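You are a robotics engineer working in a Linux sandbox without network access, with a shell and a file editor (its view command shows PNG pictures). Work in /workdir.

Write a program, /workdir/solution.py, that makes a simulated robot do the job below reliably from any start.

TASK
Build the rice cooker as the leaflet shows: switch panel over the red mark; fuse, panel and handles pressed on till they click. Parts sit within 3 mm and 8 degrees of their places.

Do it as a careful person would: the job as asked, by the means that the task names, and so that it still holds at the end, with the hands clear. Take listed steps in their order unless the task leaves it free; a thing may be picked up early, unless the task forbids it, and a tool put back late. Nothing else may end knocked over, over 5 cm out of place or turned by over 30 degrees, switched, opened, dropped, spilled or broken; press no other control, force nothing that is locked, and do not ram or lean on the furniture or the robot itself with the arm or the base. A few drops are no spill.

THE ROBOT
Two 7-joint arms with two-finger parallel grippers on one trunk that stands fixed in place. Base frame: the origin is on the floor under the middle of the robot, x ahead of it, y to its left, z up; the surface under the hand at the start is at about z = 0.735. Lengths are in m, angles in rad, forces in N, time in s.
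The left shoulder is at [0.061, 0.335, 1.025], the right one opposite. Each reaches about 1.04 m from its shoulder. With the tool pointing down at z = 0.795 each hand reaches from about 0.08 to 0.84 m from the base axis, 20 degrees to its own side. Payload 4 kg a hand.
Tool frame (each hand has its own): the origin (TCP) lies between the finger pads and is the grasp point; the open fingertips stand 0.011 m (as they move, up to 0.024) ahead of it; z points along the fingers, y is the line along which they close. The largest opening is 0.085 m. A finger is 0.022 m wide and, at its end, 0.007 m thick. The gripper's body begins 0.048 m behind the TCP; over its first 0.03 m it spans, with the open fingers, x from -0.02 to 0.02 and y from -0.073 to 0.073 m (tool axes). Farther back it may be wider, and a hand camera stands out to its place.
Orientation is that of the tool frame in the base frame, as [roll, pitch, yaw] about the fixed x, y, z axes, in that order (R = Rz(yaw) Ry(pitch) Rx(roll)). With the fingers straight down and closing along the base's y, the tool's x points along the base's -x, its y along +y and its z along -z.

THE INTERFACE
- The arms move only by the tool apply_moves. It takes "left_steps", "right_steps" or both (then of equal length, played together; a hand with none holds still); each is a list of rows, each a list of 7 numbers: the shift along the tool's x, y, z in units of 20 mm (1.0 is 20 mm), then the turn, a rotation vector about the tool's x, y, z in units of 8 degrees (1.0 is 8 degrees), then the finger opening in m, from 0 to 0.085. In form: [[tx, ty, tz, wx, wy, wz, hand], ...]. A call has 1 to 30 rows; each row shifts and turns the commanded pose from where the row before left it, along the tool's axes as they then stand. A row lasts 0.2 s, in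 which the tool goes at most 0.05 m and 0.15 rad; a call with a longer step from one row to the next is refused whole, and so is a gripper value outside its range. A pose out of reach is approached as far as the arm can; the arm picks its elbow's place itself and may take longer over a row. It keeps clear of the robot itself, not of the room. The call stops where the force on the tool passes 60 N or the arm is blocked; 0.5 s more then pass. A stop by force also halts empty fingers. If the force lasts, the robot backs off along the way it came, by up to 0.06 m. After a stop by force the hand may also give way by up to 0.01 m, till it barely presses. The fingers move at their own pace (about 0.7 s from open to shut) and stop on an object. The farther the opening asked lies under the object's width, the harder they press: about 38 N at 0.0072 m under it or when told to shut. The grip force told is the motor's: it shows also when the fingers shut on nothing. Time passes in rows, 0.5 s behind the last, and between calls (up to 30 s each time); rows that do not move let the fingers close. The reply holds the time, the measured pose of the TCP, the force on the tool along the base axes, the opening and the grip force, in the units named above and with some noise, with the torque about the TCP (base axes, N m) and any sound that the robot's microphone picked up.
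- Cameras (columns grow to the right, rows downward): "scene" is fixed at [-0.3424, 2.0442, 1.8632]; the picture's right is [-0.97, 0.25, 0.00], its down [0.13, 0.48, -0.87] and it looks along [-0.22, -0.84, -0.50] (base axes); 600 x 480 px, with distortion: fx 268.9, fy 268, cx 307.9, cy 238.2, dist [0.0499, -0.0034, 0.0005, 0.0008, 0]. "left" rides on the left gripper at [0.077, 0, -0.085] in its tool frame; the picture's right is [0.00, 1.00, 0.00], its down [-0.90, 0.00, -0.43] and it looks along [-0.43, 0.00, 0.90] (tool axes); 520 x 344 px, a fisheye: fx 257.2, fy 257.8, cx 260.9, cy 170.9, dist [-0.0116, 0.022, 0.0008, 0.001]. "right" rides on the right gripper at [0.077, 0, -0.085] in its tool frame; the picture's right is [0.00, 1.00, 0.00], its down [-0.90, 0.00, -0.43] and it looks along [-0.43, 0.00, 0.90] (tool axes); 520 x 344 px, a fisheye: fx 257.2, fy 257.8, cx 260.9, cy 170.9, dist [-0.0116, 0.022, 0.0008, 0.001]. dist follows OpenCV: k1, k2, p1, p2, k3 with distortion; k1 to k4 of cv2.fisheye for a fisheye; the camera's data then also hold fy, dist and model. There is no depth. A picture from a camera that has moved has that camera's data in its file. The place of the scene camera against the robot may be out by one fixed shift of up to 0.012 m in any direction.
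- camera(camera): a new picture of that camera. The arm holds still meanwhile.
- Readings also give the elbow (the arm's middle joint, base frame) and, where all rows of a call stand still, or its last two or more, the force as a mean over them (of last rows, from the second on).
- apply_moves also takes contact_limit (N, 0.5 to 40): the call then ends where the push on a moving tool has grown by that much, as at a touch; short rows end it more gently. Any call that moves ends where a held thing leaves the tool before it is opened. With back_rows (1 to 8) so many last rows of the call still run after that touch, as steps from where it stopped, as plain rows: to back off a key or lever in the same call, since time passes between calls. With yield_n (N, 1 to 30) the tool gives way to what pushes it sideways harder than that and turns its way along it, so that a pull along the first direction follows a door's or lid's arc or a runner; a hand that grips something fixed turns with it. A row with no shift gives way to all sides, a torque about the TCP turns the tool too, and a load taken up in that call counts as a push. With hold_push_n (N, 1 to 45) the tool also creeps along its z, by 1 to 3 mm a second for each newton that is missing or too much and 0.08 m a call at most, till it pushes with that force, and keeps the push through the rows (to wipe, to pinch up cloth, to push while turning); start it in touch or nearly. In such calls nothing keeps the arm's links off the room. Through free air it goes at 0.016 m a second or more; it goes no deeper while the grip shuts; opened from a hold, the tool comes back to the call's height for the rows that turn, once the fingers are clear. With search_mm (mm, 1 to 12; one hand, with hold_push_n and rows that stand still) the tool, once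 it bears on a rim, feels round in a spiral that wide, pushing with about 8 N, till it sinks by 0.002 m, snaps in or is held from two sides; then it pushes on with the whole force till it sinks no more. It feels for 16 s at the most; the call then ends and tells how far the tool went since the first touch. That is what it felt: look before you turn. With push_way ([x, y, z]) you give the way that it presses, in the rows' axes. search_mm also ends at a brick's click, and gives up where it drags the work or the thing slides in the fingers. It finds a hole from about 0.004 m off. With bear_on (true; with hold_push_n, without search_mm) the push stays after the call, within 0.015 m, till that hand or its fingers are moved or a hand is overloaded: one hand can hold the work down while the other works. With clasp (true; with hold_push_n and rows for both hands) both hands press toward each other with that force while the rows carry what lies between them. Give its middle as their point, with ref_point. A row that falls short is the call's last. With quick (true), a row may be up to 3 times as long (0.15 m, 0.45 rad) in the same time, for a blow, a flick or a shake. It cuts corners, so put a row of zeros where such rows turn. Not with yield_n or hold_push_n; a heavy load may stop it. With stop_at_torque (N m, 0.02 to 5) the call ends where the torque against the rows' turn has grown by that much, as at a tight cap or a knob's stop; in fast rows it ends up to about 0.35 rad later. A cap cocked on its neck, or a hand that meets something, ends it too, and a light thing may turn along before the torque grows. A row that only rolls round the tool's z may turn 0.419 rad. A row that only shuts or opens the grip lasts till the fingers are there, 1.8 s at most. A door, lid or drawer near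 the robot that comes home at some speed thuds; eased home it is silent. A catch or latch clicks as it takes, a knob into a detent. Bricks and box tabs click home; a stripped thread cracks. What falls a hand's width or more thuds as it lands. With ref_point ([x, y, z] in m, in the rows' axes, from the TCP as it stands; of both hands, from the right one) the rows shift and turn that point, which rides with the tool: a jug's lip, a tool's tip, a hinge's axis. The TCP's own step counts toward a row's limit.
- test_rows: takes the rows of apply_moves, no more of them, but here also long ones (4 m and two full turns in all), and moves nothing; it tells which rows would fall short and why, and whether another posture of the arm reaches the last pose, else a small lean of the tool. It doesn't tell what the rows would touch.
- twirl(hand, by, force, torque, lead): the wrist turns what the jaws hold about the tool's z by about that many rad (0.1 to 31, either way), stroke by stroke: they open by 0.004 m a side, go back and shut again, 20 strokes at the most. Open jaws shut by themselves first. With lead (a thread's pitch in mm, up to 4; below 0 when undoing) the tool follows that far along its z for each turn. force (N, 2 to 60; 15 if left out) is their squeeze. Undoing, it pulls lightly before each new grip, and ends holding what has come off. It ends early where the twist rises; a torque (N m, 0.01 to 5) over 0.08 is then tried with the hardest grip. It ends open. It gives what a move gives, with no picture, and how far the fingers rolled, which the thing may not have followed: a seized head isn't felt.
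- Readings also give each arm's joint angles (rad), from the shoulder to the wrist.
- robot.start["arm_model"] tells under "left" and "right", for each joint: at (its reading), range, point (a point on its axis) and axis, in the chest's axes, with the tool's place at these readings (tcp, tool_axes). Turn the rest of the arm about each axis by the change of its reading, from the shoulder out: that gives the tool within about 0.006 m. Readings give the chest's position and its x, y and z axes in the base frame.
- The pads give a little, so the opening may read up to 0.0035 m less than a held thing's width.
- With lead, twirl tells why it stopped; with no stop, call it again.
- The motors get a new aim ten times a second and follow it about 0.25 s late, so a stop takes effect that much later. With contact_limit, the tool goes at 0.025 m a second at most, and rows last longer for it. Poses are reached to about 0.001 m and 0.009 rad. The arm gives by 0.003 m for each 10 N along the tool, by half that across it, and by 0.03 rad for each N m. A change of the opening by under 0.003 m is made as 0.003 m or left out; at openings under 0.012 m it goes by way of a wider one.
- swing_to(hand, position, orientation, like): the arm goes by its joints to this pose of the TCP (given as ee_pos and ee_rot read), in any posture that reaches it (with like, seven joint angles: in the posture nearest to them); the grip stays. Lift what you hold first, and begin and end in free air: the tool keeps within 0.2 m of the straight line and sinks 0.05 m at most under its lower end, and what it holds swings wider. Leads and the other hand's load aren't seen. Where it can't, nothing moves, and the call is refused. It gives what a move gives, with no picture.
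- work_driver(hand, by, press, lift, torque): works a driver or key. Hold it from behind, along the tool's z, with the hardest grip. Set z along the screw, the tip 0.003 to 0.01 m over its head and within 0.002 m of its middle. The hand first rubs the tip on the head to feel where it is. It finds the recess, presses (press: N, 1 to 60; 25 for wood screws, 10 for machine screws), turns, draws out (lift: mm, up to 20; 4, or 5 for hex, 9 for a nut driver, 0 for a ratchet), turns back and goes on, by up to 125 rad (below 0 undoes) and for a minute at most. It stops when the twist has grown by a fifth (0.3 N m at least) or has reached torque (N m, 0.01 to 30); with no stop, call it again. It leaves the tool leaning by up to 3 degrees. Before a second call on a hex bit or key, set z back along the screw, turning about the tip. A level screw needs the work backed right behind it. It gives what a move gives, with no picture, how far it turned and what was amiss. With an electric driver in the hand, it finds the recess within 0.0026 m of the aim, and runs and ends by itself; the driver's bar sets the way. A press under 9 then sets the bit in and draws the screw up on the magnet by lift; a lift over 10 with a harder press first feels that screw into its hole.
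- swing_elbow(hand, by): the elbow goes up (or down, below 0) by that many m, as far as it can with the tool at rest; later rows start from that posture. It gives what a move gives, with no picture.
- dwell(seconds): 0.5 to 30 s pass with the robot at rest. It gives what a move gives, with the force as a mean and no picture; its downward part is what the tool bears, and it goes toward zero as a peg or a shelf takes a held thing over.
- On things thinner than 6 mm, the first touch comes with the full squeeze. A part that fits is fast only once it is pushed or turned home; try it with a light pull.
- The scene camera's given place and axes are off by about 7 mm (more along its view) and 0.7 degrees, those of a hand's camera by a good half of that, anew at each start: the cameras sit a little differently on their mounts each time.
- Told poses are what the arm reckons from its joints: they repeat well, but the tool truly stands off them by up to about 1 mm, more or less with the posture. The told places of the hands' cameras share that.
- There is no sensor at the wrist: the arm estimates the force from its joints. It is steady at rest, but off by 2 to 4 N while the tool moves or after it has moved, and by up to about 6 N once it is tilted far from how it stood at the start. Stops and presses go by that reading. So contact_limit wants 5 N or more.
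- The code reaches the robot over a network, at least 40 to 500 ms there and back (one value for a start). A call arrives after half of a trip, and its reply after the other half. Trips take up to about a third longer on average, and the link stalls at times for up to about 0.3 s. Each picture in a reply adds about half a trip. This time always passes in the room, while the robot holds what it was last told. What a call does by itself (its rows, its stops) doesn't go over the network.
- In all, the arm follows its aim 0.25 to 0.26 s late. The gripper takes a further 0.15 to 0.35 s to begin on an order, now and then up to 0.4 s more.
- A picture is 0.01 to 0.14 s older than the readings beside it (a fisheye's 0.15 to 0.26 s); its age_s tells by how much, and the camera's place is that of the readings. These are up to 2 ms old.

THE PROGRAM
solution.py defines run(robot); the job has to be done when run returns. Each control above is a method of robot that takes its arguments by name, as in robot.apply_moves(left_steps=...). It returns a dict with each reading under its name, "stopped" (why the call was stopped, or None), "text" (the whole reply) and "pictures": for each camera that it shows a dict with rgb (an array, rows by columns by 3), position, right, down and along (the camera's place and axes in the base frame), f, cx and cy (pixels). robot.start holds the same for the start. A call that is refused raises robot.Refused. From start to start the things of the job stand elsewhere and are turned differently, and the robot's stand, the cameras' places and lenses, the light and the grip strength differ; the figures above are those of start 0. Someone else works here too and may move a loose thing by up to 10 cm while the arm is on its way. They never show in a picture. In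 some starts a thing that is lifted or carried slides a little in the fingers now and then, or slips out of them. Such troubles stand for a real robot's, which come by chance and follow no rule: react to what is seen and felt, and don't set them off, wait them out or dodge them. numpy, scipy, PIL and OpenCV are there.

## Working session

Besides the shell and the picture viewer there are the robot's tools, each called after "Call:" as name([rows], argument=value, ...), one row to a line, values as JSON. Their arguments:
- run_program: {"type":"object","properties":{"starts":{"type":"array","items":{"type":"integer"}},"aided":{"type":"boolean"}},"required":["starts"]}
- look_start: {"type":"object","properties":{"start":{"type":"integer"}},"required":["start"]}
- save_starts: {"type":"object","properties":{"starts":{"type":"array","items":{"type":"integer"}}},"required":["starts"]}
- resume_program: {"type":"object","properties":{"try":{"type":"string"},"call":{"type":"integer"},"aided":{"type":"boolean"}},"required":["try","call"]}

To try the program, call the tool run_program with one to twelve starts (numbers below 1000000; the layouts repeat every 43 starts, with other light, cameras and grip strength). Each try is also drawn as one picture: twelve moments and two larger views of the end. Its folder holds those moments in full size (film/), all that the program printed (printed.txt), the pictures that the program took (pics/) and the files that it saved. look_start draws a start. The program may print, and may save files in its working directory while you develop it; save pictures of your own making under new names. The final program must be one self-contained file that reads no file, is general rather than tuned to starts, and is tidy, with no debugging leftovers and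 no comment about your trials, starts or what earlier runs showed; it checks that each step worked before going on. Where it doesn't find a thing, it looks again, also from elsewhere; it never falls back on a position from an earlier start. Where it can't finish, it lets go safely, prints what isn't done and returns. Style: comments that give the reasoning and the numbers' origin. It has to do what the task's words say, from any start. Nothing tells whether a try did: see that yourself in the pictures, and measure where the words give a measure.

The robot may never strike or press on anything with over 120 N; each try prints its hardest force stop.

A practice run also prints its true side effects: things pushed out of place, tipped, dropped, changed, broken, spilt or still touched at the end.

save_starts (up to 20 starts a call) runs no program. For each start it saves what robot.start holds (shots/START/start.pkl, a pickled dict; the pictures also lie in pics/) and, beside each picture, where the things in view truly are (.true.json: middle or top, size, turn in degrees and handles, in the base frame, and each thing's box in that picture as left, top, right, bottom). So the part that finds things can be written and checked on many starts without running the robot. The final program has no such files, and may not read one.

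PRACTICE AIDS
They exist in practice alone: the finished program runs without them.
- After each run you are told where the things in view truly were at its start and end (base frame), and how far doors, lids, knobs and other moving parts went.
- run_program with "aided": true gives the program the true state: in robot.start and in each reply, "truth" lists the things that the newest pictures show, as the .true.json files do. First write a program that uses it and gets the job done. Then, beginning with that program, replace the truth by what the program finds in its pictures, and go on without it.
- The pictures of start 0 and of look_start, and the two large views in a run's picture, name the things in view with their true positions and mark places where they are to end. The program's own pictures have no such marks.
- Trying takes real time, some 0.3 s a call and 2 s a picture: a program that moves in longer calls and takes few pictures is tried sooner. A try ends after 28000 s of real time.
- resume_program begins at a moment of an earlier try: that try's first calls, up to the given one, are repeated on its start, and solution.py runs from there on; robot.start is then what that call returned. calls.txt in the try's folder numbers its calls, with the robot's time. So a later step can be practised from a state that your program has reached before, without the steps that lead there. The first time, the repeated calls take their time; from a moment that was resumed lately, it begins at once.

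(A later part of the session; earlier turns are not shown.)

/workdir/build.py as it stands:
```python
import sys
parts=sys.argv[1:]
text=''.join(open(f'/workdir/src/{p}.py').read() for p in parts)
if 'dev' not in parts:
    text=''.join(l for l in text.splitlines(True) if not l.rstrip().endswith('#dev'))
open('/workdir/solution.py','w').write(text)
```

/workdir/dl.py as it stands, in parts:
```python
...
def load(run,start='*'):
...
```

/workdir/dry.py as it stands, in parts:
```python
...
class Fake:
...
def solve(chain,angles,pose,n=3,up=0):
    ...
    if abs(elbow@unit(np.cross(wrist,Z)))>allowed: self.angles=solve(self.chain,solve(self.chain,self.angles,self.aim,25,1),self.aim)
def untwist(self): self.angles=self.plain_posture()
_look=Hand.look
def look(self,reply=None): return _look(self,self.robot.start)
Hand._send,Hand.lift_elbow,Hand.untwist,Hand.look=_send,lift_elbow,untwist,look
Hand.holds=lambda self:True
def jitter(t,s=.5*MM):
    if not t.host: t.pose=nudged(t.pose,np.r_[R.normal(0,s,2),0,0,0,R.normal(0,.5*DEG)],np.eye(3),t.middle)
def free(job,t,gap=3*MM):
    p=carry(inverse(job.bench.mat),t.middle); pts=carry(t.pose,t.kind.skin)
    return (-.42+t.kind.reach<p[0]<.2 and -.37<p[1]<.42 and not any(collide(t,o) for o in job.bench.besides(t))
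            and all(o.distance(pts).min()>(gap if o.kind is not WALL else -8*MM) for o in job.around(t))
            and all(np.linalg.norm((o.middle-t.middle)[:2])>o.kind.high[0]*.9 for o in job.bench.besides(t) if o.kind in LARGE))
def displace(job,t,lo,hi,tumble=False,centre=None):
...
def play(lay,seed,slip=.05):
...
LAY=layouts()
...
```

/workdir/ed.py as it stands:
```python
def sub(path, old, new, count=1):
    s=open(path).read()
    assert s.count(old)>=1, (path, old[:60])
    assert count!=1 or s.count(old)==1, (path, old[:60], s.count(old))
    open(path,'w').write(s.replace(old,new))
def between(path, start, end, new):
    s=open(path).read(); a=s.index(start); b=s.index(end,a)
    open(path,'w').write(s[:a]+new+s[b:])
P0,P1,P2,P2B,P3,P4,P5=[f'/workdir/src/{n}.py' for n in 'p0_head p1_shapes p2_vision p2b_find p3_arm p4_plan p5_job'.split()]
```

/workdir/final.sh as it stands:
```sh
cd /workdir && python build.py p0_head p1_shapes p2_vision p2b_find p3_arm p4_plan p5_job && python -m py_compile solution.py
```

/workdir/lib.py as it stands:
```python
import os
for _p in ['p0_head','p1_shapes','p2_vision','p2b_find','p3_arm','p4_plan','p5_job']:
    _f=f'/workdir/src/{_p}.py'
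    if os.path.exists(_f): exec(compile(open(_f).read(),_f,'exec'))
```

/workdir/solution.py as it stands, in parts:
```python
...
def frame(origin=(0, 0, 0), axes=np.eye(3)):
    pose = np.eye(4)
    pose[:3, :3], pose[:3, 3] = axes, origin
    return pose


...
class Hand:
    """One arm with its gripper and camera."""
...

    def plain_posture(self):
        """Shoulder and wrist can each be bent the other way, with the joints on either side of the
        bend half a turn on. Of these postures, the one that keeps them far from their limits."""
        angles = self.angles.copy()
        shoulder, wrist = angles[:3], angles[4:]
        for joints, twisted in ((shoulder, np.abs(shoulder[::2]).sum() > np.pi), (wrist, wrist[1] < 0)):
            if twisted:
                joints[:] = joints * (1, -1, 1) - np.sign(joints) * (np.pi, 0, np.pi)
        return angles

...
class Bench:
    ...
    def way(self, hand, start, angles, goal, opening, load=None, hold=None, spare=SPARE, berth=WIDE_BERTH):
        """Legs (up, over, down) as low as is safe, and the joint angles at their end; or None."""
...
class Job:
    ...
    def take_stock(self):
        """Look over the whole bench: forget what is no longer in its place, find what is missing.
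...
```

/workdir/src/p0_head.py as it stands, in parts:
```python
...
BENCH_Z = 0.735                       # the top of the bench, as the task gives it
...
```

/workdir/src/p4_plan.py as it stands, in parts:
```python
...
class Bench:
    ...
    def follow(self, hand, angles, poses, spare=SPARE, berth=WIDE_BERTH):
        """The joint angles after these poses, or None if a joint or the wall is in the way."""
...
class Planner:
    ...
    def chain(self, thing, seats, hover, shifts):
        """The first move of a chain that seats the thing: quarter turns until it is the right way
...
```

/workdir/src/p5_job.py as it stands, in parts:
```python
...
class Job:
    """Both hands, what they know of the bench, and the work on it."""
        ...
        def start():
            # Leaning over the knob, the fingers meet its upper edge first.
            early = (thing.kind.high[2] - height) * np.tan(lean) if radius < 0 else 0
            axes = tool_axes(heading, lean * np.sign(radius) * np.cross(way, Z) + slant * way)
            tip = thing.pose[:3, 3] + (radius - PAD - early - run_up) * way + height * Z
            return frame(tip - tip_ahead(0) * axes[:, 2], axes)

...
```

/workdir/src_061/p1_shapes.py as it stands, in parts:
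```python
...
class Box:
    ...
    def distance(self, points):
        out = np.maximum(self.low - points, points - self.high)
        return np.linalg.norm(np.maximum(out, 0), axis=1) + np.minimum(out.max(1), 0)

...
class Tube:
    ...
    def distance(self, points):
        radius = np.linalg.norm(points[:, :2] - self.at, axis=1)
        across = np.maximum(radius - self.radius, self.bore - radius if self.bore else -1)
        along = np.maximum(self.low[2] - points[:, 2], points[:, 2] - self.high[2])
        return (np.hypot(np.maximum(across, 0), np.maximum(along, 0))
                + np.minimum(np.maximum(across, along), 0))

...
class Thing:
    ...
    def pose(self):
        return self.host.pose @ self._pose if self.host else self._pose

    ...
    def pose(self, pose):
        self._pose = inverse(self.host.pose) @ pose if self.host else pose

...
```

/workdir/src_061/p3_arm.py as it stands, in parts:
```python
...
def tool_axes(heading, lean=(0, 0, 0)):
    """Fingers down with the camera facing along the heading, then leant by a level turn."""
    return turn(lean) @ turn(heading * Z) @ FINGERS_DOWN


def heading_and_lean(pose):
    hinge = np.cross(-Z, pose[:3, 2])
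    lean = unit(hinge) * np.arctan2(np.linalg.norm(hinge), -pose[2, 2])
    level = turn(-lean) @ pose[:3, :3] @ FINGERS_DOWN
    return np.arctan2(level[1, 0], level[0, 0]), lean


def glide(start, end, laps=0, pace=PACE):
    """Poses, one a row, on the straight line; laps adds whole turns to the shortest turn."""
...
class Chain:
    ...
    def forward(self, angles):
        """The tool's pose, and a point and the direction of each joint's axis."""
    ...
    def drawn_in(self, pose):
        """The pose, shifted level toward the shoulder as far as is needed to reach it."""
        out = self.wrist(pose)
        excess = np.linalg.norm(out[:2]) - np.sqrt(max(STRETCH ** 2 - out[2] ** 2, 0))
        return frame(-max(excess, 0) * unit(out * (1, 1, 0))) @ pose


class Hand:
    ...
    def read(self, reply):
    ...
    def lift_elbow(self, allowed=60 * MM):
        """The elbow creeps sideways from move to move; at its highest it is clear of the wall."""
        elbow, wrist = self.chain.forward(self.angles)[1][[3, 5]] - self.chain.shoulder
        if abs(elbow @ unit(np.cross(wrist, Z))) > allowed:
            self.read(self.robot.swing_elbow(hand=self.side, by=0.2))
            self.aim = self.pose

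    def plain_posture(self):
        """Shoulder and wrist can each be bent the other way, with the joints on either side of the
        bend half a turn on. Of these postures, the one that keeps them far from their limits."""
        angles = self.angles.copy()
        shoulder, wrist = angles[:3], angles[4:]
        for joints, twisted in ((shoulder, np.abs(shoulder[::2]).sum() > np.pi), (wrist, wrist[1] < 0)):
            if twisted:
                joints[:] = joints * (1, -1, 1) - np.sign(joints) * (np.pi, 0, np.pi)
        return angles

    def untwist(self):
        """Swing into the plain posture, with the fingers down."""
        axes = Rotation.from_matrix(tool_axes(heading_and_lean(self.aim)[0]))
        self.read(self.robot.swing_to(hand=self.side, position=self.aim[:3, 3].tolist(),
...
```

```bash
cd /workdir && cat v/dry/22_0.txt | tail -22; grep -v "lower\|shove" v/dry/6_1.txt | head -30; grep -v "lower\|shove" v/dry/42_2.txt | grep -B3 -A3 "clear way"
```

```text
Traceback (most recent call last):
  File "/workdir/dry.py", line 148, in <module>
    try: left=[s.kind.name for s in play(lay,seed).steps_left()]
                                    ~~~~^^^^^^^^^^
  File "/workdir/dry.py", line 134, in play
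    job.take_stock()
    ~~~~~~~~~~~~~~^^
  File "/workdir/dry.py", line 79, in take_stock
    self.look_around()
    ~~~~~~~~~~~~~~~~^^
  File "/workdir/src/p5_job.py", line 144, in look_around
    self.use(hand)
    ~~~~~~~~^^^^^^
  File "/workdir/src/p5_job.py", line 102, in use
    self.park(self.left if hand is self.right else self.right)
    ~~~~~~~~~^^^^^^^^^^^^^^^^^^^^^^^^^^^^^^^^^^^^^^^^^^^^^^^^^
  File "/workdir/src/p5_job.py", line 98, in park
    self.travel(hand, self.bench.home(hand))
    ~~~~~~~~~~~^^^^^^^^^^^^^^^^^^^^^^^^^^^^^
  File "/workdir/src/p5_job.py", line 92, in travel
    raise NoWay(f"the {hand.side} hand has no clear way")
lib.NoWay: the right hand has no clear way
ceramic post SEAT right w15 h150 l0 [507. -83. 746.] [ 656. -105.  743.]
  ** moved ceramic post [507. -83.] [ 482. -133.  746.] [0. 0. 1.]
moved; looking again
ceramic post SEAT right w15 h76 l0 [ 733. -248.  746.] [ 656. -105.  743.]
ceramic post SEAT left w15 h-90 l0 [ 482. -133.  746.] [593. -69. 743.]
ceramic post SEAT right w15 h90 l7 [ 388. -128.  746.] [ 593. -142.  743.]
  ** moved ceramic post [ 593. -142.] [ 583. -200.  743.] [0. 1. 0.]
slipped; looking again
  push False
no grip could bring the ceramic post to its seat; looking again
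  push False
no grip could bring the ceramic post to its seat; looking again
  push False
no grip could bring the ceramic post to its seat; looking again
  push True
no grip could bring the ceramic post to its seat; looking again
ceramic post down right w15 h123 l35 [ 534. -184.  743.] [ 360. -108.  735.]
ceramic post SEAT left w15 h-76 l7 [ 359. -108.  746.] [ 595. -144.  743.]
  ** moved ceramic post [ 595. -144.] [ 554. -178.  746.] [0. 0. 1.]
slipped; looking again
ceramic post SEAT right w15 h49 l0 [ 554. -178.  746.] [ 595. -144.  743.]
thermal fuse down left w16 h179 l0 [612.  18. 741.] [ 360. -116.  741.]
thermal fuse down right w26 h88 l50 [ 360. -108.  741.] [ 360. -108.  735.]
thermal fuse SEAT right w12 h-120 l7 [ 360. -107.  743.] [ 638. -144.  743.]
switch arm SEAT right w9 h-23 l0 [ 504. -204.  739.] [ 615. -107.  743.]
sensor spring SEAT right w16 h1 l0 [406. -22. 741.] [ 615. -107.  751.]
heating plate SEAT right w52 h-2 l0 [474. 190. 744.] [ 615. -107.  755.]
pot sensor SEAT right w25 h13 l7 [745. -89. 743.] [ 615. -107.  768.]
side handle down right w46 h120 l0 [ 605. -239.  743.] [360. -28. 735.]
  ** moved side handle [ 605. -239.] [ 576. -268.  743.] [0. 0. 1.]
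slipped; looking again
switch panel down right w16 h174 l7 [ 608. -159.  758.] [430.   1. 758.]
switch panel down right w16 h174 l35 [458.  -2. 758.] [458.  -2. 735.]
the right hand has no clear way; looking again
switch panel SEAT right w46 h59 l7 [458.  -1. 763.] [ 620. -105.  759.]
inner pot SEAT right w8 h-90 l15 [ 745. -365.  780.] [ 712. -106.  786.]
lid SEAT right w30 h-76 l7 [ 444. -383.  756.] [ 712. -106.  856.]
```

```bash
cd /workdir && grep -n "WALL" src/p1_shapes.py; cat > t123.py <<'EOF'
import dry
from dry import *
import builtins
P=builtins.print
D=LAY[22]; P({k:np.round(v,2) for k,v in D['start'].items() if 'right' in k and ('joint' in k or 'elbow' in k or 'ee' in k)}); P(D['mat'][:3,3])
_travel=Job.travel
def travel(self,hand,goal,feeling=False):
    P('travel',hand.side,np.round(hand.angles,2),np.round(hand.chain.forward(hand.angles)[1][3],3))
    try: return _travel(self,hand,goal,feeling)
    except Trouble:
        poses=[hand.chain.drawn_in(p) for p in glide(hand.aim,goal,0)]
        r=hand.chain.follow(hand.angles,poses,-.3)
        P(np.round(hand.angles,2)); 
        if r: P(np.round(r[1],3),np.round(self.bench.furniture[0].distance(r[1]),3),np.round(r[0],2))
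        raise
Job.travel=travel
try: play(22,0)
except Trouble as e: P(e)
L=pickle.load(open('runs/062_start409/log.pkl','rb'))
for n,k,r in L[:10]: P(n,np.round(r['right_joint angles'],2),np.round(r['right_elbow'],3),np.round(r['right_ee_pos'],3))
EOF
python t123.py
```

```text
294:WALL = obstacle("wall", Box((-700, 700), (-500, -385), (-100, 900)))
{'right_ee_pos': array([ 0.34, -0.31,  1.05]), 'right_ee_rot': array([ 3.14,  0.  , -3.14]), 'right_joint angles': array([-1.87, -0.66, -1.11,  1.87, -0.58,  1.59, -2.3 ]), 'right_elbow': array([ 0.13, -0.08,  1.35])}
[ 0.62  -0.105  0.735]
travel left [ 0.68  0.33 -0.1   1.57  0.03  1.25  2.36] [0.169 0.249 1.423]
travel right [-1.38 -0.11 -1.3   1.87 -0.11  1.3  -3.03] [ 0.04  -0.281  1.442]
[-1.38 -0.11 -1.3   1.87 -0.11  1.3  -3.03]
[[ 0.049 -0.328  1.446]
 [ 0.09  -0.41   1.437]
 [ 0.103 -0.427  1.432]
 [ 0.122 -0.445  1.425]
 [ 0.141 -0.46   1.417]
 [ 0.16  -0.474  1.408]
 [ 0.178 -0.485  1.398]
 [ 0.196 -0.495  1.387]
 [ 0.213 -0.504  1.376]
 [ 0.23  -0.512  1.364]
 [ 0.246 -0.518  1.352]
 [ 0.261 -0.524  1.34 ]] [ 0.165  0.083  0.066  0.047  0.032  0.019  0.007 -0.003 -0.012 -0.019 -0.026 -0.031] [-0.73  0.74 -1.4   1.67  0.74  1.38 -2.35]
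travel right [-1.38 -0.11 -1.3   1.87 -0.11  1.3  -3.03] [ 0.04  -0.281  1.442]
[-1.38 -0.11 -1.3   1.87 -0.11  1.3  -3.03]
travel right [-1.38 -0.11 -1.3   1.87 -0.11  1.3  -3.03] [ 0.04  -0.281  1.442]
[-1.38 -0.11 -1.3   1.87 -0.11  1.3  -3.03]
[[ 0.047 -0.317  1.445]
 [ 0.096 -0.404  1.438]
 [ 0.094 -0.408  1.437]
 [ 0.114 -0.426  1.431]
 [ 0.133 -0.439  1.425]
 [ 0.153 -0.45   1.417]
 [ 0.173 -0.458  1.41 ]
 [ 0.192 -0.465  1.401]
 [ 0.211 -0.47   1.392]
 [ 0.23  -0.474  1.382]
 [ 0.248 -0.476  1.372]
 [ 0.265 -0.477  1.362]
 [ 0.282 -0.477  1.351]
 [ 0.298 -0.476  1.34 ]
 [ 0.313 -0.474  1.329]
 [ 0.327 -0.471  1.318]
 [ 0.341 -0.467  1.307]
 [ 0.354 -0.463  1.296]
 [ 0.366 -0.457  1.285]
 [ 0.377 -0.451  1.274]
 [ 0.387 -0.445  1.264]
 [ 0.396 -0.438  1.254]
 [ 0.405 -0.43   1.245]] [0.175 0.088 0.084 0.067 0.054 0.043 0.034 0.027 0.022 0.019 0.016 0.015 0.015 0.016 0.018 0.021 0.025 0.03  0.035 0.041 0.048 0.055 0.063] [-0.25  1.04 -1.55  1.31  1.05  1.68 -1.09]
travel right [-1.38 -0.11 -1.3   1.87 -0.11  1.3  -3.03] [ 0.04  -0.281  1.442]
[-1.38 -0.11 -1.3   1.87 -0.11  1.3  -3.03]
travel right [-1.38 -0.11 -1.3   1.87 -0.11  1.3  -3.03] [ 0.04  -0.281  1.442]
[-1.38 -0.11 -1.3   1.87 -0.11  1.3  -3.03]
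[[ 0.046 -0.313  1.445]
 [ 0.061 -0.379  1.443]
 [ 0.078 -0.41   1.438]
 [ 0.09  -0.43   1.432]
 [ 0.103 -0.45   1.426]
 [ 0.117 -0.468  1.418]
 [ 0.13  -0.485  1.41 ]
 [ 0.143 -0.501  1.4  ]
 [ 0.156 -0.516  1.39 ]
 [ 0.169 -0.53   1.379]
 [ 0.181 -0.544  1.367]
 [ 0.193 -0.556  1.354]] [ 0.18   0.113  0.083  0.062  0.043  0.025  0.008 -0.008 -0.023 -0.038 -0.051 -0.051] [-1.    0.69 -1.4   2.05  0.78  1.1  -2.34]
the right hand has no clear way
start [-1.87 -0.66 -1.11  1.87 -0.58  1.59 -2.3 ] [ 0.128 -0.077  1.354] [ 0.343 -0.307  1.049]
apply_moves [-1.87 -0.66 -1.11  1.87 -0.58  1.59 -2.3 ] [ 0.128 -0.077  1.354] [ 0.343 -0.307  1.049]
apply_moves [-1.87 -0.66 -1.11  1.87 -0.58  1.59 -2.3 ] [ 0.128 -0.077  1.354] [ 0.343 -0.307  1.049]
swing_elbow [-1.47 -0.16 -1.33  1.87 -0.16  1.31 -2.95] [ 0.043 -0.257  1.439] [ 0.343 -0.307  1.049]
apply_moves [-2.49 -0.45 -2.25  1.68 -0.37  1.2  -1.24] [ 0.2   -0.204  1.402] [ 0.475 -0.295  0.974]Traceback (most recent call last):
  File "/workdir/t123.py", line 20, in <module>
    for n,k,r in L[:10]: P(n,np.round(r['right_joint angles'],2),np.round(r['right_elbow'],3),np.round(r['right_ee_pos'],3))
                                      ~^^^^^^^^^^^^^^^^^^^^^^
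KeyError: 'right_joint angles'
```

```bash
cd /workdir && cat > t124.py <<'EOF'
import pickle,glob,numpy as np
for st in (280,323,366,409):
    d=sorted(glob.glob(f'runs/*_start{st}'))[-1]
    L=pickle.load(open(d+'/log.pkl','rb'))
    print(st)
    for n,k,r in L[:8]:
        if 'right_joint angles' in r: print('  ',n,np.round(r['right_joint angles'],2),np.round(r['right_elbow'],3),np.round(r['right_ee_pos'],3))
# how often does an arm rest in the singular posture?
n=0;runs=0
for d in sorted(glob.glob('runs/06[25]_start*')):
    L=pickle.load(open(d+'/log.pkl','rb')); hits=set()
    for i,(nm,k,r) in enumerate(L):
        for s in ('left','right'):
            a=r.get(s+'_joint angles')
            if a and abs(a[1])<.25 and abs(a[2])>.5: hits.add((s,*np.round(a[:3],1),*np.round(r[s+'_ee_pos'],2)))
    print(d,len(hits),[tuple(map(str,h)) for h in list(hits)[:2]])
EOF
python t124.py; cat v/dry1.txt v/dry2.txt | grep -v "ok $"; cat v/dry1.txt v/dry2.txt | wc -l
```

```text
280
   start [ 0.51  0.45  0.9   1.5  -0.35  1.36 -2.73] [ 0.227 -0.245  1.402] [ 0.511 -0.363  1.024]
   swing_elbow [ 0.51  0.45  0.9   1.5  -0.35  1.36 -2.73] [ 0.228 -0.245  1.402] [ 0.511 -0.363  1.024]
   apply_moves [ 0.51  0.45  0.9   1.5  -0.35  1.36 -2.73] [ 0.227 -0.245  1.402] [ 0.511 -0.363  1.024]
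   apply_moves [ 0.51  0.45  0.9   1.5  -0.35  1.36 -2.73] [ 0.227 -0.245  1.402] [ 0.511 -0.363  1.024]
   swing_elbow [ 0.14  0.37  0.32  1.49 -0.12  1.3  -2.96] [ 0.212 -0.314  1.417] [ 0.511 -0.363  1.024]
   apply_moves [ 0.03  0.32 -0.04  1.7   0.01  1.11 -1.64] [ 0.194 -0.332  1.424] [ 0.475 -0.306  0.975]
   apply_moves [ 0.35  0.79 -0.06  0.91  0.04  1.45 -1.97] [ 0.341 -0.232  1.322] [ 0.625 -0.105  0.974]
323
   start [ 0.53  0.44  0.94  1.43 -0.36  1.44 -2.73] [ 0.223 -0.244  1.403] [ 0.512 -0.362  1.052]
   apply_moves [ 0.53  0.44  0.94  1.43 -0.36  1.44 -2.73] [ 0.223 -0.244  1.403] [ 0.512 -0.362  1.052]
   apply_moves [ 0.53  0.44  0.94  1.43 -0.36  1.44 -2.73] [ 0.223 -0.244  1.403] [ 0.512 -0.362  1.052]
   swing_elbow [ 0.21  0.36  0.42  1.42 -0.15  1.39 -2.93] [ 0.208 -0.304  1.418] [ 0.512 -0.362  1.052]
   apply_moves [ 0.1   0.32  0.06  1.71 -0.02  1.11 -1.61] [ 0.194 -0.322  1.424] [ 0.474 -0.305  0.975]
   apply_moves [ 0.4   0.78  0.05  0.91 -0.03  1.45 -1.93] [ 0.336 -0.221  1.323] [ 0.626 -0.106  0.976]
366
   start [ 0.68  0.57  1.37  1.66 -0.57  1.39 -2.37] [ 0.248 -0.192  1.376] [ 0.474 -0.402  1.006]
   apply_moves [ 0.68  0.57  1.37  1.66 -0.57  1.39 -2.37] [ 0.247 -0.192  1.376] [ 0.474 -0.402  1.006]
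   apply_moves [ 0.68  0.57  1.37  1.66 -0.57  1.39 -2.37] [ 0.247 -0.192  1.376] [ 0.474 -0.402  1.006]
   swing_elbow [ 0.28  0.33  0.62  1.64 -0.2   1.23 -2.76] [ 0.196 -0.298  1.422] [ 0.474 -0.402  1.006]
   apply_moves [ 0.26  0.34  0.25  1.7  -0.09  1.12 -1.55] [ 0.197 -0.3    1.421] [ 0.48  -0.3    0.975]
   apply_moves [ 0.47  0.8   0.22  0.88 -0.16  1.48 -1.87] [ 0.334 -0.198  1.316] [ 0.63  -0.1    0.975]
409
   start [-1.87 -0.66 -1.11  1.87 -0.58  1.59 -2.3 ] [ 0.128 -0.077  1.354] [ 0.343 -0.307  1.049]
   apply_moves [-1.87 -0.66 -1.11  1.87 -0.58  1.59 -2.3 ] [ 0.128 -0.077  1.354] [ 0.343 -0.307  1.049]
   apply_moves [-1.87 -0.66 -1.11  1.87 -0.58  1.59 -2.3 ] [ 0.128 -0.077  1.354] [ 0.343 -0.307  1.049]
   swing_elbow [-1.47 -0.16 -1.33  1.87 -0.16  1.31 -2.95] [ 0.043 -0.257  1.439] [ 0.343 -0.307  1.049]
   apply_moves [-2.49 -0.45 -2.25  1.68 -0.37  1.2  -1.24] [ 0.2   -0.204  1.402] [ 0.475 -0.295  0.974]
   apply_moves [-2.48 -0.39 -2.23  1.57 -0.32  1.33 -1.29] [ 0.181 -0.215  1.411] [ 0.474 -0.295  1.025]
   apply_moves [-2.05 -0.36 -2.26  1.6  -0.28  1.31 -1.74] [ 0.117 -0.186  1.417] [ 0.415 -0.131  1.025]
runs/062_start407 0 []
runs/062_start408 0 []
runs/062_start409 1 [('right', '-1.5', '-0.2', '-1.3', '0.34', '-0.31', '1.05')]
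runs/062_start410 0 []
runs/062_start411 0 []
runs/062_start412 0 []
runs/062_start413 0 []
runs/062_start414 0 []
runs/062_start415 0 []
runs/062_start416 0 []
runs/062_start417 1 [('right', '0.8', '0.2', '1.1', '0.41', '-0.36', '1.0')]
runs/062_start418 0 []
runs/065_start423 0 []
runs/065_start424 0 []
runs/065_start425 0 []
runs/065_start426 0 []
runs/065_start427 0 []
runs/065_start428 0 []
runs/065_start429 0 []
runs/065_start469 1 [('right', '0.3', '0.2', '0.7', '0.41', '-0.42', '1.01')]
runs/065_start472 0 []
1 1 133s 4 ok {'no grip could bring the switch panel to its seat': 1}
4 1 82s 5 ok {'no grip could bring the ceramic post to its seat': 1}
6 1 51s 6 ok {'no grip could bring the ceramic post to its seat': 4}
8 1 34s 8 ok {'no grip could bring the thermal fuse to its seat': 1}
42 2 26s 7 ok {'the right hand has no clear way': 1}
30 2 27s 6 ok {'no grip could bring the side handle to its seat': 1}
28 2 24s 3 ok {'no grip could bring the switch panel to its seat': 1}
30
```

```bash
cd /workdir && cat > e48.py <<'EOF'
from ed import *
sub(P3, '''            self.read(self.robot.swing_elbow(hand=self.side, by=0.2))
            self.aim = self.pose
''', '''            self.read(self.robot.swing_elbow(hand=self.side, by=0.2))
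            self.aim = self.pose
        if not self.load and self.pose[2, 3] > BENCH_Z + 0.2:     # a swing may sink by 50 mm
            self.square_shoulder()

    def square_shoulder(self):
        """An upright upper arm lines up the first and the third joint. While these stand turned
        against each other, the elbow can only leave sideways; so both are turned back."""
        first, bend, third = self.angles[:3]
        if abs(bend) < 0.25 and abs(third) > 0.5:
            axes = self.chain.forward(self.angles)[2]
            both = (first + third * np.sign(axes[0] @ axes[2]) + np.pi) % (2 * np.pi) - np.pi
            with suppress(self.robot.Refused):
                self.swing(self.aim[:3, :3], np.r_[both, 0, 0, self.angles[3:]])
            print("  square", np.round([first, bend, third], 2), np.round(self.angles, 2))  #dev
''')
between(P3, '''    def untwist(self):''', '''    def look(self''', '''    def untwist(self):
        """Swing into the plain posture, with the fingers down."""
        self.swing(tool_axes(heading_and_lean(self.aim)[0]), self.plain_posture())

    def swing(self, axes, posture):
        """Go by the joints to the same place with these axes, as near to this posture as can be."""
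        self.read(self.robot.swing_to(hand=self.side, position=self.aim[:3, 3].tolist(),
                                      orientation=Rotation.from_matrix(axes).as_euler("xyz").tolist(),
                                      like=posture.tolist()))
        self.aim = self.pose

''')
EOF
python e48.py && sh b.sh && cat b.sh && sed -n '/^def run/,$p' src/dev.py; cat > t125.py <<'EOF'
import glob,pickle,numpy as np,re
seen={}
for f in glob.glob('shots/*/start.pkl'):
    s=pickle.load(open(f,'rb')); seen[int(f.split('/')[1])]=s
out=[]
for k,s in seen.items():
    for side,sy in (('left',.335),('right',-.335)):
        p=np.array(s[side+'_ee_pos']); out.append((round(float(np.hypot(p[0]-.061,p[1]-sy)),3),k,side,p.tolist(),s[side+'_joint angles']))
print(len(out))
for o in sorted(out)[:12]: print(o)
EOF
python t125.py
```

```text
cd /workdir && python build.py p0_head p1_shapes p2_vision p2b_find p3_arm p4_plan p5_job dev "$@" && python -m py_compile solution.py
def run(robot):
    global SPY
    global FIRST
    SPY = Spy(robot)
    FIRST = robot.start
    np.set_printoptions(precision=4, suppress=True, linewidth=200)
    import builtins
    out = open("dev.txt", "w")
    real = builtins.print
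    globals()["print"] = lambda *a, **k: (real(*a, **k, file=out), out.flush())
    try:
        if RESUME:
            SPY.calls = RESUME[1]
            experiment(*restore(SPY, pickle.load(open(f"/workdir/runs/{RESUME[0]}/snaps.pkl", "rb"))[RESUME[1]]))
        else:
            _run(SPY)
    except Exception:
        print(traceback.format_exc())
        real(traceback.format_exc()[-200:])
    real("end", SPY.calls, round(SPY.now), "left", len(JOB.steps_left()))
    with open("log.pkl", "wb") as f:
        pickle.dump(LOG, f)
    with open("notes.pkl", "wb") as f:
        pickle.dump(NOTES, f)
    with open("snaps.pkl", "wb") as f:
        pickle.dump(SNAPS, f)
122
(0.348, 1062, 'right', [0.4079, -0.3586, 0.9774], [0.988, 0.527, 1.571, 1.929, -0.555, 1.265, -2.372])
(0.366, 3, 'right', [0.4269, -0.336, 1.0789], [1.073, 0.38, 1.541, 1.635, -0.382, 1.499, -2.646])
(0.384, 17, 'right', [0.4179, -0.1934, 1.0695], [-0.41, 0.328, -1.054, 1.562, 0.29, 1.417, 2.475])
(0.391, 1055, 'right', [0.4503, -0.3038, 1.0308], [-0.49, 0.297, -0.728, 1.641, 0.204, 1.281, 2.868])
(0.391, 1056, 'right', [0.4505, -0.3035, 1.069], [-0.492, 0.269, -0.73, 1.543, 0.18, 1.398, 2.892])
(0.393, 1053, 'right', [0.4522, -0.3026, 1.0393], [-0.668, 0.377, -1.028, 1.611, 0.328, 1.34, 2.738])
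(0.396, 1052, 'right', [0.4552, -0.296, 1.0798], [-0.492, 0.288, -0.775, 1.496, 0.202, 1.44, 2.855])
(0.397, 8, 'right', [0.456, -0.2951, 1.0241], [-0.463, 0.319, -0.731, 1.637, 0.222, 1.271, 2.833])
(0.399, 16, 'right', [0.4579, -0.2929, 1.0497], [-0.485, 0.312, -0.775, 1.569, 0.222, 1.349, 2.826])
(0.402, 1034, 'right', [0.4606, -0.2885, 1.082], [-0.49, 0.311, -0.81, 1.473, 0.222, 1.452, 2.817])
(0.402, 1051, 'right', [0.4625, -0.3522, 1.0619], [0.707, 0.321, 1.054, 1.571, -0.284, 1.412, -2.773])
(0.403, 1033, 'right', [0.4611, -0.2877, 1.0778], [-0.489, 0.316, -0.815, 1.482, 0.23, 1.442, 2.81])
```

```bash
cd /workdir && cat >> solution.py <<'EOF'


def _run(robot):
    job = Job(robot)
    globals()["JOB"] = job
    job.take_stock()
EOF
grep -n "_run\b\|^JOB\|JOB =" solution.py | head
```

```text
565:    def free_run(self, rays, things):
576:        free = self.covers(pixels) & np.isinf(self.free_run(self.rays(pixels), things))
582:                & (self.free_run(unit(points - self.place), things) > length - 0.5 * MM))
2650:_run = run
2656:    JOB = self
2678:            _run(SPY)
2691:def _run(robot):
```

Call:
run_program(starts=[409,417,1062], aided=true)

```text
start 409: the program ran to its end; ended at 58 s after 26 calls; force stops 0; side effects: none; picture: runs/066_start409/film.png
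truly, at the start (base frame, m): rice cooker base middle [0.614, -0.105, 0.748], turned -90.0 degrees; ceramic post middle [0.524, -0.24, 0.746], turned -171.0 degrees; ceramic post middle [0.531, 0.028, 0.746], turned -94.0 degrees; ceramic post middle [0.358, -0.207, 0.746], turned 34.0 degrees; switch arm middle [0.442, -0.227, 0.739], turned 167.0 degrees; sensor spring middle [0.717, 0.002, 0.741], turned 175.0 degrees; heating plate middle [0.501, 0.163, 0.745], turned 80.0 degrees; pot sensor middle [0.736, -0.127, 0.743], turned -4.0 degrees; rice cooker shell middle [0.684, 0.138, 0.785], turned -88.0 degrees; inner pot middle [0.715, -0.36, 0.78], turned -90.0 degrees; rice cooker lid middle [0.498, -0.398, 0.756], turned -154.0 degrees; thermal fuse middle [0.472, -0.09, 0.741], turned -67.0 degrees; switch panel middle [0.731, -0.246, 0.743], turned 156.0 degrees; side handle middle [0.409, -0.125, 0.744], turned 143.0 degrees; side handle middle [0.591, -0.237, 0.744], turned -53.0 degrees; steel thumb nut middle [0.48, 0.313, 0.741], turned -90.0 degrees
truly, at the end (base frame, m): rice cooker base middle [0.614, -0.105, 0.748], turned -90.0 degrees; ceramic post middle [0.524, -0.24, 0.746], turned -171.0 degrees; ceramic post middle [0.531, 0.028, 0.746], turned -94.0 degrees; ceramic post middle [0.358, -0.207, 0.746], turned 34.0 degrees; switch arm middle [0.442, -0.227, 0.739], turned 167.0 degrees; sensor spring middle [0.717, 0.002, 0.741], turned 175.0 degrees; heating plate middle [0.501, 0.163, 0.745], turned 80.0 degrees; pot sensor middle [0.736, -0.127, 0.743], turned -4.0 degrees; rice cooker shell middle [0.684, 0.138, 0.785], turned -88.0 degrees; inner pot middle [0.715, -0.36, 0.78], turned -90.0 degrees; rice cooker lid middle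 [0.498, -0.398, 0.756], turned -154.0 degrees; thermal fuse middle [0.472, -0.09, 0.741], turned -67.0 degrees; switch panel middle [0.731, -0.246, 0.743], turned 156.0 degrees; side handle middle [0.409, -0.125, 0.744], turned 143.0 degrees; side handle middle [0.591, -0.237, 0.744], turned -53.0 degrees; steel thumb nut middle [0.535, 0.313, 0.741], turned -90.0 degrees
end 26 58 left 14

start 417: the program ran to its end; ended at 48 s after 24 calls; force stops 0; side effects: none; picture: runs/066_start417/film.png
truly, at the start (base frame, m): rice cooker base middle [0.628, -0.088, 0.748], turned -88.0 degrees; ceramic post middle [0.477, 0.026, 0.746], turned 109.0 degrees; ceramic post middle [0.405, -0.096, 0.746], turned 71.0 degrees; ceramic post middle [0.758, -0.198, 0.746], turned 149.0 degrees; switch arm middle [0.413, -0.184, 0.739], turned -172.0 degrees; sensor spring middle [0.596, -0.225, 0.741], turned -3.0 degrees; heating plate middle [0.368, 0.079, 0.745], turned -67.0 degrees; pot sensor middle [0.544, 0.066, 0.743], turned 35.0 degrees; rice cooker shell middle [0.679, 0.158, 0.785], turned -94.0 degrees; inner pot middle [0.692, -0.384, 0.78], turned -88.0 degrees; rice cooker lid middle [0.469, -0.375, 0.756], turned 137.0 degrees; switch panel middle [0.494, -0.183, 0.743], turned -155.0 degrees; side handle middle [0.5, -0.109, 0.744], turned -78.0 degrees; side handle middle [0.698, -0.219, 0.744], turned 72.0 degrees; steel thumb nut middle [0.535, 0.313, 0.741], turned -90.0 degrees; steel thumb nut middle [0.48, 0.313, 0.741], turned -90.0 degrees
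truly, at the end (base frame, m): rice cooker base middle [0.628, -0.088, 0.748], turned -88.0 degrees; ceramic post middle [0.477, 0.026, 0.746], turned 109.0 degrees; ceramic post middle [0.405, -0.096, 0.746], turned 71.0 degrees; ceramic post middle [0.758, -0.198, 0.746], turned 149.0 degrees; switch arm middle [0.413, -0.184, 0.739], turned -172.0 degrees; sensor spring middle [0.596, -0.225, 0.741], turned -3.0 degrees; heating plate middle [0.368, 0.079, 0.745], turned -67.0 degrees; pot sensor middle [0.544, 0.066, 0.743], turned 35.0 degrees; rice cooker shell middle [0.679, 0.158, 0.785], turned -94.0 degrees; inner pot middle [0.692, -0.384, 0.78], turned -88.0 degrees; rice cooker lid middle [0.469, -0.375, 0.756], turned 137.0 degrees; thermal fuse middle [0.764, -0.106, 0.741], turned -173.0 degrees; switch panel middle [0.494, -0.183, 0.743], turned -155.0 degrees; side handle middle [0.5, -0.109, 0.744], turned -78.0 degrees; side handle middle [0.698, -0.219, 0.744], turned 72.0 degrees; rice cooker leaflet middle [0.899, -0.1, 0.868], turned -91.0 degrees
end 24 47 left 14

start 1062: the program ran to its end; ended at 50 s after 25 calls; force stops 0; side effects: none; picture: runs/066_start1062/film.png
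truly, at the start (base frame, m): rice cooker base middle [0.628, -0.088, 0.748], turned -88.0 degrees; ceramic post middle [0.477, 0.027, 0.746], turned 109.0 degrees; ceramic post middle [0.405, -0.096, 0.746], turned 71.0 degrees; ceramic post middle [0.758, -0.198, 0.746], turned 149.0 degrees; switch arm middle [0.413, -0.184, 0.739], turned -172.0 degrees; sensor spring middle [0.596, -0.225, 0.741], turned -3.0 degrees; heating plate middle [0.368, 0.079, 0.745], turned -67.0 degrees; pot sensor middle [0.544, 0.067, 0.743], turned 35.0 degrees; rice cooker shell middle [0.679, 0.159, 0.785], turned -94.0 degrees; inner pot middle [0.692, -0.384, 0.78], turned -88.0 degrees; rice cooker lid middle [0.469, -0.375, 0.756], turned 137.0 degrees; switch panel middle [0.495, -0.183, 0.743], turned -155.0 degrees; side handle middle [0.5, -0.109, 0.744], turned -78.0 degrees; side handle middle [0.698, -0.219, 0.744], turned 72.0 degrees; steel thumb nut middle [0.535, 0.313, 0.741], turned -90.0 degrees; steel thumb nut middle [0.48, 0.313, 0.741], turned -90.0 degrees
truly, at the end (base frame, m): rice cooker base middle [0.628, -0.088, 0.748], turned -88.0 degrees; ceramic post middle [0.477, 0.027, 0.746], turned 109.0 degrees; ceramic post middle [0.405, -0.096, 0.746], turned 71.0 degrees; ceramic post middle [0.758, -0.198, 0.746], turned 149.0 degrees; switch arm middle [0.413, -0.184, 0.739], turned -172.0 degrees; sensor spring middle [0.596, -0.225, 0.741], turned -3.0 degrees; heating plate middle [0.368, 0.079, 0.745], turned -67.0 degrees; pot sensor middle [0.544, 0.067, 0.743], turned 35.0 degrees; rice cooker shell middle [0.679, 0.159, 0.785], turned -94.0 degrees; inner pot middle [0.692, -0.384, 0.78], turned -88.0 degrees; rice cooker lid middle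 [0.469, -0.375, 0.756], turned 137.0 degrees; thermal fuse middle [0.764, -0.106, 0.741], turned -173.0 degrees; switch panel middle [0.495, -0.183, 0.743], turned -155.0 degrees; side handle middle [0.5, -0.109, 0.744], turned -78.0 degrees; side handle middle [0.698, -0.219, 0.744], turned 72.0 degrees; steel thumb nut middle [0.535, 0.313, 0.741], turned -90.0 degrees
end 25 50 left 14
```

```bash
cd /workdir && sh b.sh; grep -H "square\|limber\|again\|Trace" runs/066_*/dev.txt; python - <<'EOF'
import pickle,glob,numpy as np
for d in sorted(glob.glob('/workdir/runs/066_*')):
    L=pickle.load(open(d+'/log.pkl','rb')); print(d)
    for n,k,r in L[:12]:
        if 'right_joint angles' in r: print('  ',n,np.round(r['right_joint angles'],2),np.round(r['right_elbow'],3),np.round(r['right_ee_pos'],3), r.get('time_s'))
EOF
cat v/dry1.txt v/dry2.txt | grep -v "ok $"; cat v/dry1.txt v/dry2.txt | wc -l
```

```text
runs/066_start1062/dev.txt:  square [0.74 0.25 1.02] [-0.    0.18  0.09  1.9  -0.02  1.07 -3.04]
runs/066_start409/dev.txt:  square [-1.47 -0.16 -1.33] [-1.56 -0.25 -1.32  1.87 -0.25  1.34 -2.84]
runs/066_start409/dev.txt:  limber [ 1.15  0.32  0.88  1.65 -0.26  1.29 -1.8 ]
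runs/066_start417/dev.txt:  square [0.84 0.23 1.14] [-0.02  0.15  0.09  1.84 -0.02  1.15 -3.03]
/workdir/runs/066_start1062
   start [ 0.99  0.53  1.57  1.93 -0.56  1.26 -2.37] [ 0.19  -0.155  1.385] [ 0.408 -0.359  0.977] 0.0
   swing_elbow [ 0.99  0.53  1.57  1.93 -0.56  1.26 -2.37] [ 0.19  -0.155  1.385] [ 0.408 -0.359  0.977] 1.6
   apply_moves [ 0.99  0.53  1.57  1.93 -0.56  1.26 -2.37] [ 0.19  -0.155  1.385] [ 0.408 -0.359  0.978] 8.3
   apply_moves [ 0.99  0.53  1.57  1.93 -0.56  1.26 -2.37] [ 0.19  -0.155  1.385] [ 0.408 -0.359  0.977] 9.7
   swing_elbow [ 0.74  0.25  1.02  1.92 -0.24  1.1  -2.77] [ 0.146 -0.263  1.431] [ 0.408 -0.359  0.978] 11.7
   swing_to [-0.    0.18  0.09  1.9  -0.02  1.07 -3.04] [ 0.135 -0.336  1.439] [ 0.408 -0.359  0.978] 14.9
   apply_moves [-0.09  0.34 -0.22  1.7   0.08  1.12 -1.72] [ 0.197 -0.348  1.422] [ 0.475 -0.3    0.975] 17.9
   apply_moves [ 0.32  0.8  -0.17  0.9   0.13  1.46 -2.02] [ 0.346 -0.242  1.32 ] [ 0.625 -0.1    0.976] 20.0
   apply_moves [ 0.02  0.62 -0.59  1.33  0.34  1.29 -0.61] [ 0.301 -0.331  1.37 ] [ 0.545 -0.15   0.975] 23.6
/workdir/runs/066_start409
   start [-1.87 -0.66 -1.11  1.87 -0.58  1.59 -2.3 ] [ 0.128 -0.077  1.354] [ 0.343 -0.307  1.049] 0.0
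   apply_moves [-1.87 -0.66 -1.11  1.87 -0.58  1.59 -2.3 ] [ 0.128 -0.077  1.354] [ 0.343 -0.307  1.049] 7.0
   apply_moves [-1.87 -0.66 -1.11  1.87 -0.58  1.6  -2.3 ] [ 0.128 -0.077  1.354] [ 0.343 -0.307  1.049] 8.8
   swing_elbow [-1.47 -0.16 -1.33  1.87 -0.16  1.31 -2.95] [ 0.042 -0.257  1.439] [ 0.343 -0.307  1.049] 11.3
   swing_to [-1.56 -0.25 -1.32  1.87 -0.25  1.34 -2.84] [ 0.049 -0.221  1.431] [ 0.343 -0.307  1.049] 12.5
   apply_moves [-2.48 -0.45 -2.24  1.68 -0.37  1.19 -1.23] [ 0.198 -0.203  1.402] [ 0.475 -0.295  0.975] 15.6
   apply_moves [-2.46 -0.4  -2.21  1.58 -0.32  1.33 -1.28] [ 0.18  -0.212  1.411] [ 0.475 -0.295  1.025] 17.3
   apply_moves [-2.04 -0.37 -2.24  1.61 -0.29  1.31 -1.73] [ 0.116 -0.184  1.416] [ 0.415 -0.131  1.025] 19.1
   swing_to [ 1.15  0.32  0.88  1.65 -0.26  1.29 -1.8 ] [ 0.122 -0.208  1.423] [ 0.415 -0.132  1.025] 28.1
   swing_elbow [ 0.99  0.28  0.64  1.65 -0.18  1.27 -1.88] [ 0.132 -0.233  1.428] [ 0.415 -0.132  1.025] 29.5
   apply_moves [ 0.6   0.83  0.54  0.89 -0.38  1.51 -1.76] [ 0.321 -0.159  1.308] [ 0.626 -0.096  0.975] 31.1
/workdir/runs/066_start417
   start [ 1.02  0.46  1.58  1.88 -0.48  1.3  -2.44] [ 0.171 -0.171  1.398] [ 0.408 -0.36   1.002] 0.0
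   swing_elbow [ 1.02  0.46  1.58  1.88 -0.48  1.3  -2.44] [ 0.171 -0.171  1.398] [ 0.408 -0.36   1.002] 1.6
   apply_moves [ 1.02  0.46  1.58  1.88 -0.48  1.3  -2.44] [ 0.171 -0.171  1.398] [ 0.408 -0.36   1.002] 8.2
   apply_moves [ 1.02  0.46  1.58  1.88 -0.48  1.3  -2.44] [ 0.171 -0.171  1.398] [ 0.408 -0.36   1.002] 9.6
   swing_elbow [ 0.84  0.23  1.14  1.87 -0.23  1.18 -2.76] [ 0.135 -0.26   1.433] [ 0.408 -0.36   1.002] 11.3
   swing_to [-0.02  0.15  0.09  1.84 -0.02  1.15 -3.03] [ 0.124 -0.336  1.441] [ 0.408 -0.36   1.002] 14.8
   apply_moves [-0.09  0.35 -0.21  1.68  0.08  1.12 -1.71] [ 0.2   -0.349  1.421] [ 0.48  -0.304  0.975] 17.8
   apply_moves [ 0.3   0.81 -0.2   0.88  0.15  1.47 -2.03] [ 0.352 -0.245  1.316] [ 0.63  -0.104  0.975] 19.7
   apply_moves [ 0.01  0.62 -0.58  1.33  0.34  1.29 -0.61] [ 0.301 -0.333  1.369] [ 0.55  -0.155  0.976] 22.8
1 1 133s 4 ok {'no grip could bring the switch panel to its seat': 1}
4 1 82s 5 ok {'no grip could bring the ceramic post to its seat': 1}
6 1 51s 6 ok {'no grip could bring the ceramic post to its seat': 4}
8 1 34s 8 ok {'no grip could bring the thermal fuse to its seat': 1}
42 2 26s 7 ok {'the right hand has no clear way': 1}
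30 2 27s 6 ok {'no grip could bring the side handle to its seat': 1}
28 2 24s 3 ok {'no grip could bring the switch panel to its seat': 1}
22 2 1s 0 FAIL CRASH 
39
```

```bash
cd /workdir && cat > e49.py <<'EOF'
from ed import *
between(P3, '''    def square_shoulder(self):''', '''    def plain_posture(self):''', '''    def square_shoulder(self):
        """An upright upper arm lines up the first and the third joint. While these stand turned
        against each other, the elbow can only leave sideways; so both are turned back. That takes
        up to 0.3 rad from the last joint, which is given that much room on the way."""
        first, bend, third = self.angles[:3]
        if abs(bend) < 0.25 and abs(third) > 0.5:
            posture = np.r_[self.angles[:6], np.clip(self.angles[6], -2.6, 2.6)]
            tool, _, axes = self.chain.forward(posture)
            posture[:3] = (first + third * np.sign(axes[0] @ axes[2]) + np.pi) % (2 * np.pi) - np.pi, 0, 0
            with suppress(self.robot.Refused):
                self.swing(tool[:3, :3], posture)
            print("  square", np.round([first, bend, third], 2), np.round(self.angles, 2))  #dev

''')
s=open('dry.py').read()
s=s.replace("""def untwist(self): self.angles""","""    if not self.load and self.pose[2,3]>BENCH_Z+.2: self.square_shoulder()
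def swing(self,axes,posture):
    self.pose=self.aim=frame(self.aim[:3,3],axes); self.angles=solve(self.chain,posture,self.aim,8)
Hand.swing=swing
Fake.Refused=KeyError
def untwist(self): self.angles""")
open('dry.py','w').write(s)
EOF
python e49.py && sh b.sh && awk 'length>108 && !/#dev/' src/p*.py; python dry.py "[0]" "[22]"; head -3 v/dry/22_0.txt; cat >> solution.py <<'EOF'


def _run(robot):
    job = Job(robot)
    globals()["JOB"] = job
    job.take_stock()
EOF
```

```text
22 0 33s 4 ok 
  square [-1.38 -0.11 -1.3 ] [-0.   -0.04 -0.08  1.89 -0.    1.29 -2.78]
ceramic post SEAT right w15 h91 l0 [531.  28. 746.] [ 656. -104.  743.]
  lower -0.9 False
```

Call:
run_program(starts=[409], aided=true)

```text
start 409: the program ran to its end; ended at 50 s after 24 calls; force stops 0; side effects: none; picture: runs/067_start409/film.png
truly, at the start (base frame, m): rice cooker base middle [0.614, -0.105, 0.748], turned -90.0 degrees; ceramic post middle [0.524, -0.24, 0.746], turned -171.0 degrees; ceramic post middle [0.531, 0.028, 0.746], turned -94.0 degrees; ceramic post middle [0.358, -0.207, 0.746], turned 34.0 degrees; switch arm middle [0.442, -0.227, 0.739], turned 167.0 degrees; sensor spring middle [0.717, 0.002, 0.741], turned 175.0 degrees; heating plate middle [0.501, 0.163, 0.745], turned 80.0 degrees; pot sensor middle [0.736, -0.127, 0.743], turned -4.0 degrees; rice cooker shell middle [0.684, 0.138, 0.785], turned -88.0 degrees; inner pot middle [0.715, -0.36, 0.78], turned -90.0 degrees; rice cooker lid middle [0.498, -0.398, 0.756], turned -154.0 degrees; thermal fuse middle [0.472, -0.09, 0.741], turned -67.0 degrees; switch panel middle [0.731, -0.246, 0.743], turned 156.0 degrees; side handle middle [0.409, -0.125, 0.744], turned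 143.0 degrees; side handle middle [0.591, -0.237, 0.744], turned -53.0 degrees; steel thumb nut middle [0.48, 0.313, 0.741], turned -90.0 degrees
truly, at the end (base frame, m): rice cooker base middle [0.614, -0.105, 0.748], turned -90.0 degrees; ceramic post middle [0.524, -0.24, 0.746], turned -171.0 degrees; ceramic post middle [0.531, 0.028, 0.746], turned -94.0 degrees; ceramic post middle [0.358, -0.207, 0.746], turned 34.0 degrees; switch arm middle [0.442, -0.227, 0.739], turned 167.0 degrees; sensor spring middle [0.717, 0.002, 0.741], turned 175.0 degrees; heating plate middle [0.501, 0.163, 0.745], turned 80.0 degrees; pot sensor middle [0.736, -0.127, 0.743], turned -4.0 degrees; rice cooker shell middle [0.684, 0.138, 0.785], turned -88.0 degrees; inner pot middle [0.715, -0.36, 0.78], turned -90.0 degrees; rice cooker lid middle [0.498, -0.398, 0.756], turned -154.0 degrees; thermal fuse middle [0.472, -0.09, 0.741], turned -67.0 degrees; switch panel middle [0.731, -0.246, 0.743], turned 156.0 degrees; side handle middle [0.409, -0.125, 0.744], turned 143.0 degrees; side handle middle [0.591, -0.237, 0.744], turned -53.0 degrees; steel thumb nut middle [0.535, 0.313, 0.741], turned -90.0 degrees
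end 24 49 left 14
```

```bash
cd /workdir && grep -H "square\|limber\|again\|Trace" runs/067_*/dev.txt; cp -r src src_067; sh final.sh; wc -l solution.py; grep -c "#dev" solution.py; md5sum solution.py; cat v/dry1.txt v/dry2.txt | grep -v "ok $"; cat v/dry1.txt v/dry2.txt | wc -l
```

```text
runs/067_start409/dev.txt:  square [-1.47 -0.16 -1.33] [-0.23 -0.04 -0.29  1.89 -0.01  1.29 -2.84]
2501 solution.py
0
6c5f95ae22cbe228a7336873a3515ee1  solution.py
1 1 133s 4 ok {'no grip could bring the switch panel to its seat': 1}
4 1 82s 5 ok {'no grip could bring the ceramic post to its seat': 1}
6 1 51s 6 ok {'no grip could bring the ceramic post to its seat': 4}
8 1 34s 8 ok {'no grip could bring the thermal fuse to its seat': 1}
16 1 39s 5 ok {'the right hand has no clear way': 1}
42 2 26s 7 ok {'the right hand has no clear way': 1}
30 2 27s 6 ok {'no grip could bring the side handle to its seat': 1}
28 2 24s 3 ok {'no grip could bring the switch panel to its seat': 1}
22 2 1s 0 FAIL CRASH 
48
```

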